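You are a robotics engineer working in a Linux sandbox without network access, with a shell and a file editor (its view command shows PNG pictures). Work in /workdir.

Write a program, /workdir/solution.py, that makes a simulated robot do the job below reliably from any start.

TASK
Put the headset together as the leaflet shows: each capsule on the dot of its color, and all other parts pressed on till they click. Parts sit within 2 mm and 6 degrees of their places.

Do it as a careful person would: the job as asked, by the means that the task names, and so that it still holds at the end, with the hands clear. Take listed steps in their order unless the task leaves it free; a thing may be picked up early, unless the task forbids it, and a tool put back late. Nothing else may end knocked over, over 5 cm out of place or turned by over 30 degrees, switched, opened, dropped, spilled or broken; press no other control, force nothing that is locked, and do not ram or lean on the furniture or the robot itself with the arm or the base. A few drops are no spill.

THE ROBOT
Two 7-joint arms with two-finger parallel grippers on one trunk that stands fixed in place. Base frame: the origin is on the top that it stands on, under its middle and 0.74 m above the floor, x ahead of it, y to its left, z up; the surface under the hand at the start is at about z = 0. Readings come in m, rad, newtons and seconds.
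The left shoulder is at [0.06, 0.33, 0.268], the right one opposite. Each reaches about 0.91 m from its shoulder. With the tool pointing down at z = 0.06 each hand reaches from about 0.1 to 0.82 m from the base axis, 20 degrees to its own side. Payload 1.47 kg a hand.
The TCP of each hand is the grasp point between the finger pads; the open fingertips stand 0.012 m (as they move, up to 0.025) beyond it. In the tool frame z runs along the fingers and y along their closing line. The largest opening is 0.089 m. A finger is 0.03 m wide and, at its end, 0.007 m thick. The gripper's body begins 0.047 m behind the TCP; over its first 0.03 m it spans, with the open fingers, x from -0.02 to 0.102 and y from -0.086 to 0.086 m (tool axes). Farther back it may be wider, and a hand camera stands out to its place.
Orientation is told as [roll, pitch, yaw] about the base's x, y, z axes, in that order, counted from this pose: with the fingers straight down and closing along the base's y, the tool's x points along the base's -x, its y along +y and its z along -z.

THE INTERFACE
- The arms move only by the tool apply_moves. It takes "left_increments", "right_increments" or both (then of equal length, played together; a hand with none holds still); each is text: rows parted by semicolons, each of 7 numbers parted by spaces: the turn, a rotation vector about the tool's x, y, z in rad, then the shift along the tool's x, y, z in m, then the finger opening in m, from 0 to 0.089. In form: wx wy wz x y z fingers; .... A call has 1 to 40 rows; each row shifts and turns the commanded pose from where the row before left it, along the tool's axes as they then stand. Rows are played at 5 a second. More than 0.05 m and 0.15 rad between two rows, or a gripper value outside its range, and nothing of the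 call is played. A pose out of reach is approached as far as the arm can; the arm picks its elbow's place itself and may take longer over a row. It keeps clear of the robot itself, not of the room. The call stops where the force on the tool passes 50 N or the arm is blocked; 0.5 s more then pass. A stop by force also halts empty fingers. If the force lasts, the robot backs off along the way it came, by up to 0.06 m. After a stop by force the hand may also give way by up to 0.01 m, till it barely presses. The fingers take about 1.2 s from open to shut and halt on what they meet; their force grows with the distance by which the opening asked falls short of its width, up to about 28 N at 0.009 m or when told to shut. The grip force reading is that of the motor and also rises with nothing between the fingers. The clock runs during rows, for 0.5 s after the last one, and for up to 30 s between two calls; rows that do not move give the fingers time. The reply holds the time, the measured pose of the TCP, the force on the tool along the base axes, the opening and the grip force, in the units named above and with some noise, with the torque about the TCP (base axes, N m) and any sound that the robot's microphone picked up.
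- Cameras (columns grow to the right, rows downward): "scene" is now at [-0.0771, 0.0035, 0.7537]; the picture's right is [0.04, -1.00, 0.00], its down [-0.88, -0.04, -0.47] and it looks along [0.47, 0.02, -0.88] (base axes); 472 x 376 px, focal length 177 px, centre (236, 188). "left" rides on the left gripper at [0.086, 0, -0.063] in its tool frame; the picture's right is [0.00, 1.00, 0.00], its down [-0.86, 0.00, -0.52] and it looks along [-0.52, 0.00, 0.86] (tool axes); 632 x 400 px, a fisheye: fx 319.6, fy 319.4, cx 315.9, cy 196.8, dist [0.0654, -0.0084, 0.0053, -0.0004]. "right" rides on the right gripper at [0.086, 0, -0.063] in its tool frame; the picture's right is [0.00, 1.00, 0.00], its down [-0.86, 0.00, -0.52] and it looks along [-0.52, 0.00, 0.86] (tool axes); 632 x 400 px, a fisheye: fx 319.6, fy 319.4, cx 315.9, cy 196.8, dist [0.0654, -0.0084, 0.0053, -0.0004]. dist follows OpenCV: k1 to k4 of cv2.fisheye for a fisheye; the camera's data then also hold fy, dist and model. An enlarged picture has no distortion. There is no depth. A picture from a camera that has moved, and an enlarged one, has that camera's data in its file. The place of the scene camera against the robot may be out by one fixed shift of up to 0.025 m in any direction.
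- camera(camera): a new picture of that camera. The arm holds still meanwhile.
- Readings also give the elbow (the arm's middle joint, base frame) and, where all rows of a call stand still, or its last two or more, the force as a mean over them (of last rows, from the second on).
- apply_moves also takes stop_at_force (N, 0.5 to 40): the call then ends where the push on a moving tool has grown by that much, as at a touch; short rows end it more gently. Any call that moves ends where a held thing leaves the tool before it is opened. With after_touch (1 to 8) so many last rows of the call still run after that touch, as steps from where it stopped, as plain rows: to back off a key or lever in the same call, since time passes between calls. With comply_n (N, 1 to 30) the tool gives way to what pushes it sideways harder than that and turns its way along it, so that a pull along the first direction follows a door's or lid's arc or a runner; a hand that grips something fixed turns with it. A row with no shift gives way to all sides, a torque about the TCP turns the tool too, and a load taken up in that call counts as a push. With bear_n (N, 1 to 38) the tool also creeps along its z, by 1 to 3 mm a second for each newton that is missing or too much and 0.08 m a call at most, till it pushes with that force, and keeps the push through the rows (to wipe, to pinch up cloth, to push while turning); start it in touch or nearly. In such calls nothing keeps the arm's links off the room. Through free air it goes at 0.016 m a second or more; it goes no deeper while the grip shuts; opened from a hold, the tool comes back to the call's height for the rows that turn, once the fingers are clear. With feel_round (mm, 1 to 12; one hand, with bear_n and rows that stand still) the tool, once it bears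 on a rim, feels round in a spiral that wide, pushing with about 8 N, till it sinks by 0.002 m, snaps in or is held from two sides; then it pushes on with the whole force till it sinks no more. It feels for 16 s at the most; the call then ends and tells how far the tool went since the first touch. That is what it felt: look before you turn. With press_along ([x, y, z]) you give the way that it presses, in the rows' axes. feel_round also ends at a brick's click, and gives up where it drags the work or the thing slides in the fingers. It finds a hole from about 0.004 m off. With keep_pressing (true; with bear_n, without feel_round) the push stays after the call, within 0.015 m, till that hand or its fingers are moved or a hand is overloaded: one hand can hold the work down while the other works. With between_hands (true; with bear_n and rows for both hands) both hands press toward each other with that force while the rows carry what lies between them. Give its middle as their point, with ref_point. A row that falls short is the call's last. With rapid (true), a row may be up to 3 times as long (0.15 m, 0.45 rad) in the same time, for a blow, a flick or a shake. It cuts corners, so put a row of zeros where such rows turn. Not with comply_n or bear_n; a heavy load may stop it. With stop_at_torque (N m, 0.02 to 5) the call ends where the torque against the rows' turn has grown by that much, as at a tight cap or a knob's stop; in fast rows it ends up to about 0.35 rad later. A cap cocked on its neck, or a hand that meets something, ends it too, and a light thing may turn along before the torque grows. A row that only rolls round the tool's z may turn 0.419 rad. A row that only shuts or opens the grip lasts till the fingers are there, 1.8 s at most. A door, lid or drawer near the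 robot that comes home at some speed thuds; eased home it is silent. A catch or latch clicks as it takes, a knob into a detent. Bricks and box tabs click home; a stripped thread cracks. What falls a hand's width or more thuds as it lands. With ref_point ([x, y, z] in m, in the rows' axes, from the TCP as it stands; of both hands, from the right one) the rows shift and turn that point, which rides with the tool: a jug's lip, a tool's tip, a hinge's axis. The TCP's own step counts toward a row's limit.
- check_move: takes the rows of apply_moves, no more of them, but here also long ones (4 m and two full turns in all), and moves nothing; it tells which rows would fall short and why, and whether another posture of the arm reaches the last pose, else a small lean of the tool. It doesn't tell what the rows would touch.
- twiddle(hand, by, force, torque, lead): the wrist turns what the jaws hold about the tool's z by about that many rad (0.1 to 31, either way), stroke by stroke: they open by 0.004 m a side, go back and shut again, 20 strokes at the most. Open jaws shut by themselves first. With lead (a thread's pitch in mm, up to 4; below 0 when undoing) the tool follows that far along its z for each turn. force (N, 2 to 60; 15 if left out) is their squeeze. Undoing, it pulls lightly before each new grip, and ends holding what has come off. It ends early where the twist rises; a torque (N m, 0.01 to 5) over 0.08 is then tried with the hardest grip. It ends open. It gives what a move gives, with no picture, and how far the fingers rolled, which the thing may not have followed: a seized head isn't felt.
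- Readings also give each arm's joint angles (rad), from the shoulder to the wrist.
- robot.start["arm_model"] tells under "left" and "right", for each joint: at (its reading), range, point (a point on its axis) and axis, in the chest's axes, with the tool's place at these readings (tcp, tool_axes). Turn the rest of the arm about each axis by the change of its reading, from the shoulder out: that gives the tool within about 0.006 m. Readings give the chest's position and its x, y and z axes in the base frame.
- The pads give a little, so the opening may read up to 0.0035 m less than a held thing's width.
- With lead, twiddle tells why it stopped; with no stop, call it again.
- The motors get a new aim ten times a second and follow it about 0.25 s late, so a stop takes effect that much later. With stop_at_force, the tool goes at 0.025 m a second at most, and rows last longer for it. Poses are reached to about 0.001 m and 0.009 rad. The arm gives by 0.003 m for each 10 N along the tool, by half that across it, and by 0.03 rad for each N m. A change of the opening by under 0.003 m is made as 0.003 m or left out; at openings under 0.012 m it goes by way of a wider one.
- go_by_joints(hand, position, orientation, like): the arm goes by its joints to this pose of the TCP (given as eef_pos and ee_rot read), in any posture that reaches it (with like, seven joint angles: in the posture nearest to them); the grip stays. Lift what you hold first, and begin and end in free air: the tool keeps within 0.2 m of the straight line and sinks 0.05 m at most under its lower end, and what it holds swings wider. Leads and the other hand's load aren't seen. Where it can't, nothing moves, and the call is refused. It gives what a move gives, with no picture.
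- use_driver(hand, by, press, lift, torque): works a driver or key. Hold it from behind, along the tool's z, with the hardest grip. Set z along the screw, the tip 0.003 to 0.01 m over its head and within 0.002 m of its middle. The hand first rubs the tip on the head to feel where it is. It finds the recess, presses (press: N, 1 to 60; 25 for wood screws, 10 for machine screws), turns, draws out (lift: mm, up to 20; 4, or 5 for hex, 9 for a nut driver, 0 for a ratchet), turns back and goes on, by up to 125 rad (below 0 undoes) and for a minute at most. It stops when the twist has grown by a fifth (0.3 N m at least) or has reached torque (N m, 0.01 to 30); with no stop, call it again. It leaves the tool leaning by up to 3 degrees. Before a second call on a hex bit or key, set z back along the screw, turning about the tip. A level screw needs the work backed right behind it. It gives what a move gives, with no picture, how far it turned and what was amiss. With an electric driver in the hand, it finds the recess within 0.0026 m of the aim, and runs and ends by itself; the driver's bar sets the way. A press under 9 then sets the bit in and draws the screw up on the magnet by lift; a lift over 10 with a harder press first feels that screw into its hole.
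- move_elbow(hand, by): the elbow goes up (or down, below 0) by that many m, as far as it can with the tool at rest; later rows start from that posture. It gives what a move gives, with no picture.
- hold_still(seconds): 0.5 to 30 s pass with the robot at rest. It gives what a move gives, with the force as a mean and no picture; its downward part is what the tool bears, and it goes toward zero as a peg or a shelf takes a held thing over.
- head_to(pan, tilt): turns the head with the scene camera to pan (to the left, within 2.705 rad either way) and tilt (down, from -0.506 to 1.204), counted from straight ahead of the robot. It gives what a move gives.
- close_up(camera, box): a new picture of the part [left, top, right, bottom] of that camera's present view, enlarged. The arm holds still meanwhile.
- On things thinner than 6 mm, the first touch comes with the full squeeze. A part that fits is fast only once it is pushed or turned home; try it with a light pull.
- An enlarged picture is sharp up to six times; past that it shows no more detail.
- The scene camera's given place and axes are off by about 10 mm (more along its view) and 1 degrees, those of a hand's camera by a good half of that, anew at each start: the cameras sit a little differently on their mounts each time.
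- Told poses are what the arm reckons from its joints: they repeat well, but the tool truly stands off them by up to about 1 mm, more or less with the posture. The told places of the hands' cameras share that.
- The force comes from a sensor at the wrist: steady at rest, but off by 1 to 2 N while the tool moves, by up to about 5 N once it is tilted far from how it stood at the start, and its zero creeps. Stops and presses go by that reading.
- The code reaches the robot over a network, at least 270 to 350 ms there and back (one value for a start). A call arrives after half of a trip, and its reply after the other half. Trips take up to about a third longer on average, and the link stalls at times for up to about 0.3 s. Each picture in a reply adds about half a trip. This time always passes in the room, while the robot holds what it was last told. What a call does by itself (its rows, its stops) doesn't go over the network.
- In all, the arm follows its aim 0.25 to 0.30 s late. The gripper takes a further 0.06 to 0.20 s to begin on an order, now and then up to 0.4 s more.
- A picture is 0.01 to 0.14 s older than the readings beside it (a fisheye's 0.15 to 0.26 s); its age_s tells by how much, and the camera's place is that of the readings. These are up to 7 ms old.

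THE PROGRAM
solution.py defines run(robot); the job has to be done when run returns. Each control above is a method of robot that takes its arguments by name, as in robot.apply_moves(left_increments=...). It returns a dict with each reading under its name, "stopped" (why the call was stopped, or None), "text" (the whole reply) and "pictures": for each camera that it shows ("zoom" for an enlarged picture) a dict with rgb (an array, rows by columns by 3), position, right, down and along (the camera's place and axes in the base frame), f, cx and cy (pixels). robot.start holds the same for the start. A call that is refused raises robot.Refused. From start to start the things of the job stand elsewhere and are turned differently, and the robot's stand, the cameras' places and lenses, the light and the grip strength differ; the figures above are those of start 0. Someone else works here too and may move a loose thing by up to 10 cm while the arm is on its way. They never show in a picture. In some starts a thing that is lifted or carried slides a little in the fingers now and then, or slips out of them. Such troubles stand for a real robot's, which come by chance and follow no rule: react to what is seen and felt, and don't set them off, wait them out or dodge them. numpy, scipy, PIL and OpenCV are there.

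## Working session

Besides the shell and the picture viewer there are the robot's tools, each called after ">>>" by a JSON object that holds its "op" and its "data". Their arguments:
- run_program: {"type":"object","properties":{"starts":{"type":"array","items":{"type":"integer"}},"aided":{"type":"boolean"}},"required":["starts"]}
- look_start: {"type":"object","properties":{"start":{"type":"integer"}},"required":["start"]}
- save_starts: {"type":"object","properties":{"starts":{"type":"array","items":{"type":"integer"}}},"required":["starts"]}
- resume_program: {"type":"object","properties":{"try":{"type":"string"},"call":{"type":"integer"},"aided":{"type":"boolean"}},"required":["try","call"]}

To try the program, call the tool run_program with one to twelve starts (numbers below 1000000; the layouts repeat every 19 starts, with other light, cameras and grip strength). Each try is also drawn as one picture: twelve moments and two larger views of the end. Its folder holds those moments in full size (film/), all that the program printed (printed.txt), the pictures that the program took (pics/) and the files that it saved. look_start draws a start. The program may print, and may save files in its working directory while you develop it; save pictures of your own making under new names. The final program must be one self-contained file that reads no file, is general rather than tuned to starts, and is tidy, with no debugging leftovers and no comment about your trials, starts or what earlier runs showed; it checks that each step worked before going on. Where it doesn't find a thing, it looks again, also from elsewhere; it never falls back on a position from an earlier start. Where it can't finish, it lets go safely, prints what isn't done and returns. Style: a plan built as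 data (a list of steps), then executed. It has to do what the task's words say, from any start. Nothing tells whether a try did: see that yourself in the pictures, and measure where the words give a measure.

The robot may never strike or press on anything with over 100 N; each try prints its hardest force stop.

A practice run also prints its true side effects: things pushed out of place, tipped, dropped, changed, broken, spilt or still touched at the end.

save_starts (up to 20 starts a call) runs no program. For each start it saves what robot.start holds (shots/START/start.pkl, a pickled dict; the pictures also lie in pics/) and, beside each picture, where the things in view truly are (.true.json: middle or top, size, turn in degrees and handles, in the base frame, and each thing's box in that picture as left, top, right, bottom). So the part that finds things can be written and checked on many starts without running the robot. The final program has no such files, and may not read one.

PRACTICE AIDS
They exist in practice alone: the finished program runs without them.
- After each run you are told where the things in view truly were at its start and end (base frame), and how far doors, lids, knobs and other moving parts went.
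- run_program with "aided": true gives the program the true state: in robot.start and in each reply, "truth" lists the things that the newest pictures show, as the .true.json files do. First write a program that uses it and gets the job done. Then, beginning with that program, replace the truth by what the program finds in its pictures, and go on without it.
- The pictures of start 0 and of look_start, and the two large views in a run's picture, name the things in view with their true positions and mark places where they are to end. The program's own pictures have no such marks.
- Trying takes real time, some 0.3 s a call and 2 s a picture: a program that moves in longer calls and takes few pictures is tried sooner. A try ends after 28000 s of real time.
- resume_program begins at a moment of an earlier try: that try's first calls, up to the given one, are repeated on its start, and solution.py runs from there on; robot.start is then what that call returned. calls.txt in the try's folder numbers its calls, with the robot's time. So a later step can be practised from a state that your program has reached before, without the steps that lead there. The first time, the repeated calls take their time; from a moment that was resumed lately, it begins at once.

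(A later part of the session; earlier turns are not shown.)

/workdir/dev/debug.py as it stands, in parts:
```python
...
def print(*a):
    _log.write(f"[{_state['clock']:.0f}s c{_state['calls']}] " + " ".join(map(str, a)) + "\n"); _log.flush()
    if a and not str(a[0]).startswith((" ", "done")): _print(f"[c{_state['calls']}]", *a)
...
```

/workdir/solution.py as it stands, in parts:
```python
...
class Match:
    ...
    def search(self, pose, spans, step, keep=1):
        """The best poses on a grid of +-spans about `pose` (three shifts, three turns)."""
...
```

>>> {"op": "run_program", "data": {"starts": [312,313,314,315,316,317,318,319,320,321,322,323]}}

```text
start 312: the program ran to its end; ended at 761 s after 446 calls; force stops 0; side effects: none; picture: runs/050_start312/film.png
truly, at the start (base frame, m): headset frame middle [0.265, 0.044, 0.009], turned -75.0 degrees; blue speaker capsule middle [0.195, -0.246, 0.009], turned 93.0 degrees; red speaker capsule middle [0.312, 0.307, 0.009], turned 100.0 degrees; speaker grille middle [0.236, 0.211, 0.008], turned 5.0 degrees; ear cushion middle [0.028, 0.213, 0.008], turned 150.0 degrees; speaker grille middle [0.177, -0.11, 0.008], turned 155.0 degrees; ear cushion middle [0.313, -0.249, 0.008], turned -12.0 degrees; microphone boom middle [0.357, 0.403, 0.012], turned 35.0 degrees; foam windscreen middle [0.363, -0.328, 0.012], turned -39.0 degrees; headset leaflet middle [0.541, 0.016, 0.133], turned -94.0 degrees
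truly, at the end (base frame, m): headset frame middle [0.271, 0.044, 0.009], turned -76.0 degrees; blue speaker capsule middle [0.198, 0.069, 0.014], turned 106.0 degrees; red speaker capsule middle [0.222, -0.028, 0.014], turned 86.0 degrees; speaker grille middle [0.199, 0.069, 0.018], turned -11.0 degrees; ear cushion middle [0.199, 0.069, 0.027], turned 150.0 degrees; speaker grille middle [0.223, -0.028, 0.018], turned -177.0 degrees; ear cushion middle [0.223, -0.028, 0.027], turned 33.0 degrees; microphone boom middle [0.134, 0.061, 0.015], turned -76.0 degrees; foam windscreen middle [0.105, 0.027, 0.025], turned -4.0 degrees
done: get bearings
done: lay out frame
done: blue capsule onto the blue dot
done: red capsule onto the red dot
done: grille onto the blue dot
done: grille onto the red dot
done: cushion onto the blue dot
done: cushion onto the red dot
done: boom onto the peg
done: foam onto the pin
done: withdraw

start 313: the program ran to its end; ended at 767 s after 465 calls; force stops 0; side effects: none; picture: runs/050_start313/film.png
truly, at the start (base frame, m): headset frame middle [0.305, 0.015, 0.009], turned -89.0 degrees; blue speaker capsule middle [0.342, -0.286, 0.009], turned -2.0 degrees; red speaker capsule middle [0.13, -0.159, 0.009], turned 15.0 degrees; speaker grille middle [0.473, 0.169, 0.008], turned 126.0 degrees; ear cushion middle [0.013, 0.121, 0.008], turned 106.0 degrees; speaker grille middle [0.26, -0.145, 0.008], turned -163.0 degrees; ear cushion middle [0.172, -0.319, 0.008], turned -83.0 degrees; microphone boom middle [0.111, 0.089, 0.012], turned -94.0 degrees; foam windscreen middle [0.11, -0.073, 0.012], turned 109.0 degrees; headset leaflet middle [0.536, -0.111, 0.133], turned -87.0 degrees
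truly, at the end (base frame, m): headset frame middle [0.312, 0.016, 0.009], turned -90.0 degrees; blue speaker capsule middle [0.248, 0.057, 0.014], turned 28.0 degrees; speaker grille middle [0.248, -0.043, 0.018], turned 51.0 degrees; ear cushion middle [0.247, 0.057, 0.027], turned -89.0 degrees; speaker grille middle [0.247, 0.057, 0.018], turned -148.0 degrees; ear cushion middle [0.248, -0.043, 0.027], turned -59.0 degrees; microphone boom middle [0.183, 0.064, 0.015], turned -90.0 degrees; foam windscreen middle [0.147, 0.038, 0.025], turned 137.0 degrees
done: get bearings
done: lay out frame
done: blue capsule onto the blue dot
done: red capsule onto the red dot
done: grille onto the blue dot
done: grille onto the red dot
done: cushion onto the blue dot
setback at cushion onto the red dot: the cushion is not where it was
done: cushion onto the red dot
done: boom onto the peg
done: foam onto the pin
done: withdraw

start 314: the program ran to its end; ended at 710 s after 430 calls; force stops 0; side effects: none; picture: runs/050_start314/film.png
truly, at the start (base frame, m): headset frame middle [0.236, -0.052, 0.009], turned -166.0 degrees; blue speaker capsule middle [-0.009, -0.25, 0.009], turned -30.0 degrees; red speaker capsule middle [0.31, 0.122, 0.009], turned 125.0 degrees; speaker grille middle [0.212, 0.155, 0.008], turned 62.0 degrees; ear cushion middle [0.353, 0.285, 0.008], turned -152.0 degrees; speaker grille middle [0.41, -0.417, 0.008], turned -101.0 degrees; ear cushion middle [0.343, -0.247, 0.008], turned 43.0 degrees; microphone boom middle [0.03, 0.186, 0.012], turned 63.0 degrees; foam windscreen middle [0.145, -0.229, 0.012], turned 173.0 degrees; headset leaflet middle [0.543, -0.036, 0.133], turned -87.0 degrees
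truly, at the end (base frame, m): headset frame middle [0.24, -0.053, 0.009], turned -166.0 degrees; red speaker capsule middle [0.167, -0.006, 0.014], turned 125.0 degrees; speaker grille middle [0.264, 0.019, 0.018], turned 46.0 degrees; ear cushion middle [0.167, -0.006, 0.027], turned 164.0 degrees; speaker grille middle [0.167, -0.006, 0.018], turned -13.0 degrees; ear cushion middle [0.264, 0.019, 0.027], turned 86.0 degrees; microphone boom middle [0.256, 0.084, 0.015], turned -167.0 degrees; foam windscreen middle [0.223, 0.114, 0.025], turned -157.0 degrees; headset leaflet middle [0.543, -0.036, 0.133], turned -87.0 degrees
done: get bearings
done: lay out frame
done: blue capsule onto the blue dot
done: red capsule onto the red dot
done: grille onto the blue dot
done: grille onto the red dot
done: cushion onto the blue dot
done: cushion onto the red dot
setback at boom onto the peg: no hand gets there
done: boom onto the peg
done: foam onto the pin
done: withdraw

start 315: the program ran to its end; ended at 708 s after 389 calls; force stops 0; side effects: none; picture: runs/050_start315/film.png
truly, at the start (base frame, m): headset frame middle [0.395, 0.13, 0.009], turned 10.0 degrees; blue speaker capsule middle [0.213, -0.015, 0.009], turned -90.0 degrees; red speaker capsule middle [0.22, 0.141, 0.009], turned 34.0 degrees; speaker grille middle [0.231, 0.08, 0.008], turned 84.0 degrees; ear cushion middle [0.481, 0.365, 0.008], turned -76.0 degrees; speaker grille middle [0.324, -0.1, 0.008], turned -15.0 degrees; ear cushion middle [0.437, -0.153, 0.008], turned 164.0 degrees; microphone boom middle [0.196, 0.303, 0.012], turned -23.0 degrees; foam windscreen middle [0.462, -0.036, 0.012], turned 21.0 degrees; headset leaflet middle [0.639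, 0.153, 0.133], turned -92.0 degrees
truly, at the end (base frame, m): headset frame middle [0.405, 0.137, 0.009], turned 11.0 degrees; blue speaker capsule middle [0.376, 0.066, 0.014], turned -108.0 degrees; red speaker capsule middle [0.474, 0.085, 0.014], turned 14.0 degrees; speaker grille middle [0.376, 0.066, 0.018], turned 65.0 degrees; ear cushion middle [0.474, 0.085, 0.027], turned -109.0 degrees; speaker grille middle [0.474, 0.085, 0.018], turned -16.0 degrees; ear cushion middle [0.376, 0.066, 0.027], turned -161.0 degrees; microphone boom middle [0.38, 0.001, 0.015], turned 9.0 degrees; foam windscreen middle [0.411, -0.031, 0.025], turned 27.0 degrees; headset leaflet middle [0.639, 0.153, 0.133], turned -92.0 degrees
done: get bearings
done: lay out frame
done: blue capsule onto the blue dot
done: red capsule onto the red dot
done: grille onto the blue dot
done: grille onto the red dot
setback at cushion onto the blue dot: the cushion has slid in the fingers
done: cushion onto the blue dot
setback at cushion onto the red dot: the cushion is not where it was
done: cushion onto the red dot
done: boom onto the peg
done: foam onto the pin
done: withdraw

start 316: the program ran to its end; ended at 867 s after 725 calls; force stops 0; side effects: none; picture: runs/050_start316/film.png
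truly, at the start (base frame, m): headset frame middle [0.444, 0.52, 0.009], turned -20.0 degrees; blue speaker capsule middle [0.225, 0.145, 0.009], turned 177.0 degrees; red speaker capsule middle [0.267, 0.334, 0.009], turned -56.0 degrees; speaker grille middle [0.245, 0.264, 0.008], turned 93.0 degrees; ear cushion middle [0.638, 0.272, 0.008], turned -30.0 degrees; speaker grille middle [0.483, 0.224, 0.008], turned -23.0 degrees; ear cushion middle [0.321, 0.225, 0.008], turned 126.0 degrees; microphone boom middle [0.559, 0.339, 0.012], turned 50.0 degrees; foam windscreen middle [0.134, 0.014, 0.012], turned 127.0 degrees; headset leaflet middle [0.5, -0.071, 0.133], turned -125.0 degrees
truly, at the end (base frame, m): headset frame middle [0.456, 0.522, 0.009], turned -22.0 degrees; blue speaker capsule middle [0.393, 0.479, 0.014], turned -115.0 degrees; red speaker capsule middle [0.486, 0.441, 0.014], turned -47.0 degrees; speaker grille middle [0.393, 0.478, 0.018], turned 131.0 degrees; ear cushion middle [0.486, 0.441, 0.027], turned -6.0 degrees; speaker grille middle [0.486, 0.441, 0.018], turned 0.0 degrees; ear cushion middle [0.393, 0.478, 0.027], turned 164.0 degrees; microphone boom middle [0.362, 0.421, 0.015], turned -22.0 degrees; foam windscreen middle [0.372, 0.378, 0.025], turned 170.0 degrees; headset leaflet middle [0.5, -0.071, 0.133], turned -125.0 degrees
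done: get bearings
done: lay out frame
done: blue capsule onto the blue dot
done: red capsule onto the red dot
done: grille onto the blue dot
done: grille onto the red dot
done: cushion onto the blue dot
done: cushion onto the red dot
done: boom onto the peg
done: foam onto the pin
done: withdraw

start 317: the program ran to its end; ended at 542 s after 319 calls; force stops 0; side effects: none; picture: runs/050_start317/film.png
truly, at the start (base frame, m): headset frame middle [0.381, -0.042, 0.009], turned -97.0 degrees; blue speaker capsule middle [0.441, -0.341, 0.009], turned 85.0 degrees; red speaker capsule middle [0.208, 0.022, 0.009], turned -32.0 degrees; speaker grille middle [0.38, -0.191, 0.008], turned -116.0 degrees; ear cushion middle [0.408, 0.205, 0.008], turned 57.0 degrees; speaker grille middle [0.323, -0.354, 0.008], turned 126.0 degrees; ear cushion middle [0.183, -0.055, 0.008], turned -95.0 degrees; microphone boom middle [0.146, 0.194, 0.012], turned 76.0 degrees; foam windscreen middle [0.471, -0.218, 0.012], turned -136.0 degrees; headset leaflet middle [0.64, -0.185, 0.133], turned -89.0 degrees
truly, at the end (base frame, m): headset frame middle [0.386, -0.041, 0.009], turned -98.0 degrees; blue speaker capsule middle [0.329, 0.009, 0.014], turned 107.0 degrees; red speaker capsule middle [0.315, -0.09, 0.014], turned -54.0 degrees; speaker grille middle [0.328, 0.009, 0.018], turned -94.0 degrees; ear cushion middle [0.315, -0.09, 0.027], turned 20.0 degrees; speaker grille middle [0.315, -0.09, 0.018], turned 179.0 degrees; ear cushion middle [0.328, 0.009, 0.027], turned -96.0 degrees; microphone boom middle [0.266, 0.025, 0.015], turned -98.0 degrees; foam windscreen middle [0.226, 0.005, 0.025], turned -132.0 degrees
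done: get bearings
done: lay out frame
done: blue capsule onto the blue dot
done: red capsule onto the red dot
done: grille onto the blue dot
done: grille onto the red dot
done: cushion onto the blue dot
done: cushion onto the red dot
done: boom onto the peg
done: foam onto the pin
done: withdraw

start 318: the program ran to its end; ended at 689 s after 407 calls; force stops 0; side effects: none; picture: runs/050_start318/film.png
truly, at the start (base frame, m): headset frame middle [0.408, 0.072, 0.009], turned 179.0 degrees; blue speaker capsule middle [0.313, -0.083, 0.009], turned -16.0 degrees; red speaker capsule middle [0.213, -0.003, 0.009], turned -144.0 degrees; speaker grille middle [0.217, 0.217, 0.008], turned 93.0 degrees; ear cushion middle [0.32, 0.331, 0.008], turned 100.0 degrees; speaker grille middle [0.339, -0.194, 0.008], turned 98.0 degrees; ear cushion middle [0.413, -0.108, 0.008], turned 138.0 degrees; microphone boom middle [0.359, 0.509, 0.012], turned -35.0 degrees; foam windscreen middle [0.242, -0.252, 0.012], turned -176.0 degrees; headset leaflet middle [0.637, 0.053, 0.133], turned -97.0 degrees
truly, at the end (base frame, m): headset frame middle [0.421, 0.071, 0.009], turned 179.0 degrees; blue speaker capsule middle [0.463, 0.135, 0.014], turned -16.0 degrees; red speaker capsule middle [0.363, 0.136, 0.014], turned -160.0 degrees; speaker grille middle [0.463, 0.134, 0.018], turned 54.0 degrees; ear cushion middle [0.463, 0.134, 0.027], turned 87.0 degrees; speaker grille middle [0.363, 0.136, 0.018], turned 127.0 degrees; ear cushion middle [0.363, 0.136, 0.027], turned 167.0 degrees; microphone boom middle [0.471, 0.198, 0.015], turned 180.0 degrees; foam windscreen middle [0.446, 0.235, 0.025], turned -123.0 degrees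; headset leaflet middle [0.637, 0.053, 0.133], turned -97.0 degrees
done: get bearings
done: lay out frame
done: blue capsule onto the blue dot
done: red capsule onto the red dot
done: grille onto the blue dot
done: grille onto the red dot
done: cushion onto the blue dot
done: cushion onto the red dot
done: boom onto the peg
setback at foam onto the pin: the foam has slid in the fingers
done: foam onto the pin
done: withdraw

start 319: the program ran to its end; ended at 570 s after 334 calls; force stops 0; side effects: none; picture: runs/050_start319/film.png
truly, at the start (base frame, m): headset frame middle [0.388, 0.043, 0.009], turned -98.0 degrees; blue speaker capsule middle [0.334, -0.273, 0.009], turned -104.0 degrees; red speaker capsule middle [0.242, -0.013, 0.009], turned -23.0 degrees; speaker grille middle [0.409, 0.188, 0.008], turned 60.0 degrees; ear cushion middle [0.339, 0.357, 0.008], turned -53.0 degrees; speaker grille middle [0.426, -0.197, 0.008], turned 102.0 degrees; ear cushion middle [0.484, -0.117, 0.008], turned 22.0 degrees; microphone boom middle [0.209, 0.334, 0.012], turned -4.0 degrees; foam windscreen middle [0.193, -0.022, 0.012], turned -81.0 degrees; headset leaflet middle [0.65, 0.124, 0.133], turned -86.0 degrees
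truly, at the end (base frame, m): headset frame middle [0.393, 0.039, 0.009], turned -97.0 degrees; blue speaker capsule middle [0.334, 0.088, 0.014], turned -96.0 degrees; red speaker capsule middle [0.322, -0.011, 0.014], turned -31.0 degrees; speaker grille middle [0.334, 0.088, 0.018], turned 38.0 degrees; ear cushion middle [0.322, -0.011, 0.027], turned -104.0 degrees; speaker grille middle [0.322, -0.011, 0.018], turned 110.0 degrees; ear cushion middle [0.334, 0.088, 0.027], turned 63.0 degrees; microphone boom middle [0.271, 0.103, 0.015], turned -97.0 degrees; foam windscreen middle [0.231, 0.082, 0.025], turned -55.0 degrees; headset leaflet middle [0.65, 0.124, 0.133], turned -86.0 degrees
done: get bearings
done: lay out frame
done: blue capsule onto the blue dot
done: red capsule onto the red dot
done: grille onto the blue dot
done: grille onto the red dot
done: cushion onto the blue dot
done: cushion onto the red dot
done: boom onto the peg
done: foam onto the pin
done: withdraw

start 320: the program ran to its end; ended at 595 s after 343 calls; force stops 0; side effects: none; picture: runs/050_start320/film.png
truly, at the start (base frame, m): headset frame middle [0.353, -0.07, 0.009], turned 179.0 degrees; blue speaker capsule middle [0.225, -0.275, 0.009], turned 144.0 degrees; red speaker capsule middle [0.187, 0.072, 0.009], turned -20.0 degrees; speaker grille middle [0.498, 0.077, 0.008], turned 82.0 degrees; ear cushion middle [0.463, 0.209, 0.008], turned 26.0 degrees; speaker grille middle [0.36, -0.274, 0.008], turned 42.0 degrees; ear cushion middle [0.156, -0.056, 0.008], turned -48.0 degrees; microphone boom middle [0.314, 0.282, 0.012], turned -57.0 degrees; foam windscreen middle [0.447, -0.258, 0.012], turned 6.0 degrees; headset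 leaflet middle [0.652, 0.031, 0.133], turned -91.0 degrees
truly, at the end (base frame, m): headset frame middle [0.364, -0.071, 0.009], turned 178.0 degrees; blue speaker capsule middle [0.406, -0.008, 0.014], turned -175.0 degrees; red speaker capsule middle [0.307, -0.005, 0.014], turned -36.0 degrees; speaker grille middle [0.407, -0.008, 0.018], turned 65.0 degrees; ear cushion middle [0.407, -0.008, 0.027], turned -6.0 degrees; speaker grille middle [0.307, -0.005, 0.018], turned 89.0 degrees; ear cushion middle [0.307, -0.005, 0.027], turned -39.0 degrees; microphone boom middle [0.416, 0.056, 0.015], turned 178.0 degrees; foam windscreen middle [0.392, 0.094, 0.025], turned 41.0 degrees; headset leaflet middle [0.652, 0.031, 0.133], turned -91.0 degrees
done: get bearings
done: lay out frame
done: blue capsule onto the blue dot
done: red capsule onto the red dot
done: grille onto the blue dot
done: grille onto the red dot
done: cushion onto the blue dot
done: cushion onto the red dot
done: boom onto the peg
done: foam onto the pin
done: withdraw

start 321: the program ran to its end; ended at 812 s after 448 calls; force stops 0; side effects: none; picture: runs/050_start321/film.png
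truly, at the start (base frame, m): headset frame middle [0.343, 0.004, 0.009], turned 165.0 degrees; blue speaker capsule middle [0.195, -0.2, 0.009], turned 112.0 degrees; red speaker capsule middle [0.187, -0.051, 0.009], turned 58.0 degrees; speaker grille middle [0.429, 0.187, 0.008], turned 10.0 degrees; ear cushion middle [0.245, 0.181, 0.008], turned 45.0 degrees; speaker grille middle [0.169, 0.065, 0.008], turned 161.0 degrees; ear cushion middle [0.345, -0.181, 0.008], turned 39.0 degrees; microphone boom middle [0.118, 0.22, 0.012], turned -6.0 degrees; foam windscreen middle [0.125, -0.156, 0.012], turned 53.0 degrees; headset leaflet middle [0.605, -0.104, 0.133], turned -93.0 degrees
truly, at the end (base frame, m): headset frame middle [0.35, 0.01, 0.009], turned 164.0 degrees; blue speaker capsule middle [0.408, 0.06, 0.014], turned 127.0 degrees; red speaker capsule middle [0.311, 0.087, 0.014], turned 47.0 degrees; speaker grille middle [0.408, 0.06, 0.018], turned -21.0 degrees; ear cushion middle [0.408, 0.06, 0.027], turned 44.0 degrees; speaker grille middle [0.311, 0.087, 0.018], turned 146.0 degrees; ear cushion middle [0.311, 0.087, 0.027], turned 69.0 degrees; microphone boom middle [0.432, 0.119, 0.015], turned 165.0 degrees; foam windscreen middle [0.417, 0.162, 0.025], turned 42.0 degrees; headset leaflet middle [0.605, -0.104, 0.133], turned -93.0 degrees
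done: get bearings
done: lay out frame
done: blue capsule onto the blue dot
setback at red capsule onto the red dot: the red capsule has left the fingers
done: red capsule onto the red dot
done: grille onto the blue dot
setback at grille onto the red dot: the grille is not where it was
done: grille onto the red dot
done: cushion onto the blue dot
done: cushion onto the red dot
done: boom onto the peg
done: foam onto the pin
done: withdraw

start 322: the program ran to its end; ended at 628 s after 356 calls; force stops 0; side effects: none; picture: runs/050_start322/film.png
truly, at the start (base frame, m): headset frame middle [0.234, -0.341, 0.009], turned -180.0 degrees; blue speaker capsule middle [0.227, -0.187, 0.009], turned 58.0 degrees; red speaker capsule middle [0.196, 0.109, 0.009], turned 177.0 degrees; speaker grille middle [0.379, 0.078, 0.008], turned 104.0 degrees; ear cushion middle [0.525, 0.127, 0.008], turned -10.0 degrees; speaker grille middle [0.275, -0.044, 0.008], turned -6.0 degrees; ear cushion middle [0.376, -0.309, 0.008], turned 58.0 degrees; microphone boom middle [0.073, 0.141, 0.012], turned -74.0 degrees; foam windscreen middle [0.347, -0.477, 0.012], turned -3.0 degrees; headset leaflet middle [0.586, -0.178, 0.133], turned -90.0 degrees
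truly, at the end (base frame, m): headset frame middle [0.241, -0.177, 0.009], turned 180.0 degrees; blue speaker capsule middle [0.282, -0.113, 0.014], turned 57.0 degrees; red speaker capsule middle [0.182, -0.113, 0.014], turned 170.0 degrees; speaker grille middle [0.183, -0.112, 0.018], turned 119.0 degrees; ear cushion middle [0.183, -0.112, 0.027], turned -100.0 degrees; speaker grille middle [0.283, -0.113, 0.018], turned -21.0 degrees; ear cushion middle [0.283, -0.113, 0.027], turned 102.0 degrees; microphone boom middle [0.29, -0.049, 0.015], turned 180.0 degrees; foam windscreen middle [0.265, -0.012, 0.025], turned 79.0 degrees; headset leaflet middle [0.586, -0.178, 0.133], turned -90.0 degrees
done: get bearings
done: lay out frame
done: blue capsule onto the blue dot
done: red capsule onto the red dot
done: grille onto the blue dot
done: grille onto the red dot
done: cushion onto the blue dot
done: cushion onto the red dot
done: boom onto the peg
done: foam onto the pin
done: withdraw

start 323: the program ran to its end; ended at 584 s after 350 calls; force stops 0; side effects: none; picture: runs/050_start323/film.png
truly, at the start (base frame, m): headset frame middle [0.395, 0.019, 0.009], turned -89.0 degrees; blue speaker capsule middle [0.187, -0.134, 0.009], turned 113.0 degrees; red speaker capsule middle [0.255, 0.237, 0.009], turned 66.0 degrees; speaker grille middle [0.327, -0.118, 0.008], turned 78.0 degrees; ear cushion middle [0.335, 0.202, 0.008], turned -130.0 degrees; speaker grille middle [0.48, -0.251, 0.008], turned -62.0 degrees; ear cushion middle [0.16, -0.242, 0.008], turned -151.0 degrees; microphone boom middle [0.5, 0.349, 0.012], turned -83.0 degrees; foam windscreen middle [0.373, -0.193, 0.012], turned 4.0 degrees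; headset leaflet middle [0.622, 0.022, 0.133], turned -90.0 degrees
truly, at the end (base frame, m): headset frame middle [0.4, 0.018, 0.009], turned -90.0 degrees; blue speaker capsule middle [0.336, 0.059, 0.014], turned 53.0 degrees; red speaker capsule middle [0.336, -0.04, 0.014], turned 36.0 degrees; speaker grille middle [0.336, 0.059, 0.018], turned 93.0 degrees; ear cushion middle [0.336, 0.059, 0.027], turned -147.0 degrees; speaker grille middle [0.337, -0.041, 0.018], turned -28.0 degrees; ear cushion middle [0.337, -0.041, 0.027], turned -150.0 degrees; microphone boom middle [0.271, 0.067, 0.015], turned -90.0 degrees; foam windscreen middle [0.235, 0.041, 0.025], turned 59.0 degrees; headset leaflet middle [0.622, 0.022, 0.133], turned -90.0 degrees
done: get bearings
done: lay out frame
done: blue capsule onto the blue dot
done: red capsule onto the red dot
done: grille onto the blue dot
done: grille onto the red dot
done: cushion onto the blue dot
done: cushion onto the red dot
done: boom onto the peg
done: foam onto the pin
done: withdraw
```

```bash
cd /workdir; cat > /tmp/chk.py <<'E'
import numpy as np
# frame yaw, blue-side stack (capsule, grille, cushion), red-side stack, boom (x,y,yaw), foam
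D={312:(-76,[(198,69),(199,69),(199,69)],[(222,-28),(223,-28),(223,-28)],(134,61,-76),(105,27)),
313:(-90,[(248,57),(247,57),(247,57)],[(248,-43),(248,-43)],(183,64,-90),(147,38)),
314:(-166,[(264,19),(264,19)],[(167,-6),(167,-6),(167,-6)],(256,84,-167),(223,114)),
315:(11,[(376,66)]*3,[(474,85)]*3,(380,1,9),(411,-31)),
316:(-22,[(393,479),(393,478),(393,478)],[(486,441)]*3,(362,421,-22),(372,378)),
317:(-98,[(329,9),(328,9),(328,9)],[(315,-90)]*3,(266,25,-98),(226,5)),
318:(179,[(463,135),(463,134),(463,134)],[(363,136)]*3,(471,198,180),(446,235)),
319:(-97,[(334,88)]*3,[(322,-11)]*3,(271,103,-97),(231,82)),
320:(178,[(406,-8),(407,-8),(407,-8)],[(307,-5)]*3,(416,56,178),(392,94)),
321:(164,[(408,60)]*3,[(311,87)]*3,(432,119,165),(417,162)),
322:(180,[(282,-113),(283,-113),(283,-113)],[(182,-113),(183,-112),(183,-112)],(290,-49,180),(265,-12)),
323:(-90,[(336,59)]*3,[(336,-40),(337,-41),(337,-41)],(271,67,-90),(235,41))}
for s,(yaw,b,r,boom,foam) in D.items():
    B,R=np.mean(b,0),np.mean(r,0); o=(B+R)/2; x=(R-B)/np.linalg.norm(R-B); M=np.array([x,[-x[1],x[0]]])
    print(s,'cups apart %.1f'%np.linalg.norm(R-B),'stack spread',max(np.ptp(b,axis=0).max(),np.ptp(r,axis=0).max()),'boom',(M@(boom[:2]-o)).round(1),'turn',(boom[2]-yaw+180)%360-180,'foam',(M@(foam-o)).round(1))
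E
python /tmp/chk.py; python - <<'E'
import cv2,glob,re,numpy as np
rows=[]
for s in (313,314):
    fs=sorted(glob.glob(f'runs/050_start{s}/pics/*_zoom.png'),key=lambda f:int(re.search(r'/(\d+)_zoom',f)[1]))[2:]
    ims=[cv2.resize(cv2.imread(f),(140,140),interpolation=cv2.INTER_AREA) for f in fs][:50]
    while len(ims)%10: ims.append(ims[0]*0)
    rows+=[np.hstack(ims[i:i+10]) for i in range(0,len(ims),10)]+[np.full((8,1400,3),255,np.uint8)]
cv2.imwrite('/tmp/a.png',np.vstack(rows))
E
cmp solution.py runs/050_start312/solution.py && echo same
```

```text
312 cups apart 99.9 stack spread 1 boom [-57.7 -64.7] turn 0 foam [ -31.7 -101. ]
313 cups apart 100.0 stack spread 1 boom [-57.4 -64.3] turn 0 foam [ -31.7 -100.5]
314 cups apart 100.2 stack spread 0 boom [-58.6 -64.9] turn -1 foam [ -34.1 -102.2]
315 cups apart 99.8 stack spread 0 boom [-58.4 -64.6] turn -2 foam [ -34.  -101.9]
316 cups apart 100.2 stack spread 1 boom [-57.5 -64.8] turn 0 foam [ -32.2 -100.9]
317 cups apart 99.9 stack spread 1 boom [-57.5 -63.9] turn 0 foam [ -32.3 -100.9]
318 cups apart 100.0 stack spread 1 boom [-56.9 -63.8] turn 1 foam [ -31.3 -100.4]
319 cups apart 99.7 stack spread 0 boom [-57.2 -64.3] turn 0 foam [ -31.5 -101.5]
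320 cups apart 99.7 stack spread 1 boom [-57.3 -64.3] turn 0 foam [ -32.1 -101.5]
321 cups apart 100.7 stack spread 0 boom [-57.6 -63.3] turn 1 foam [ -31.7 -100.7]
322 cups apart 100.0 stack spread 1 boom [-56.9 -64. ] turn 0 foam [ -31.7 -100.9]
323 cups apart 99.7 stack spread 1 boom [-58.3 -64.9] turn 0 foam [ -32.5 -101.1]
same
```

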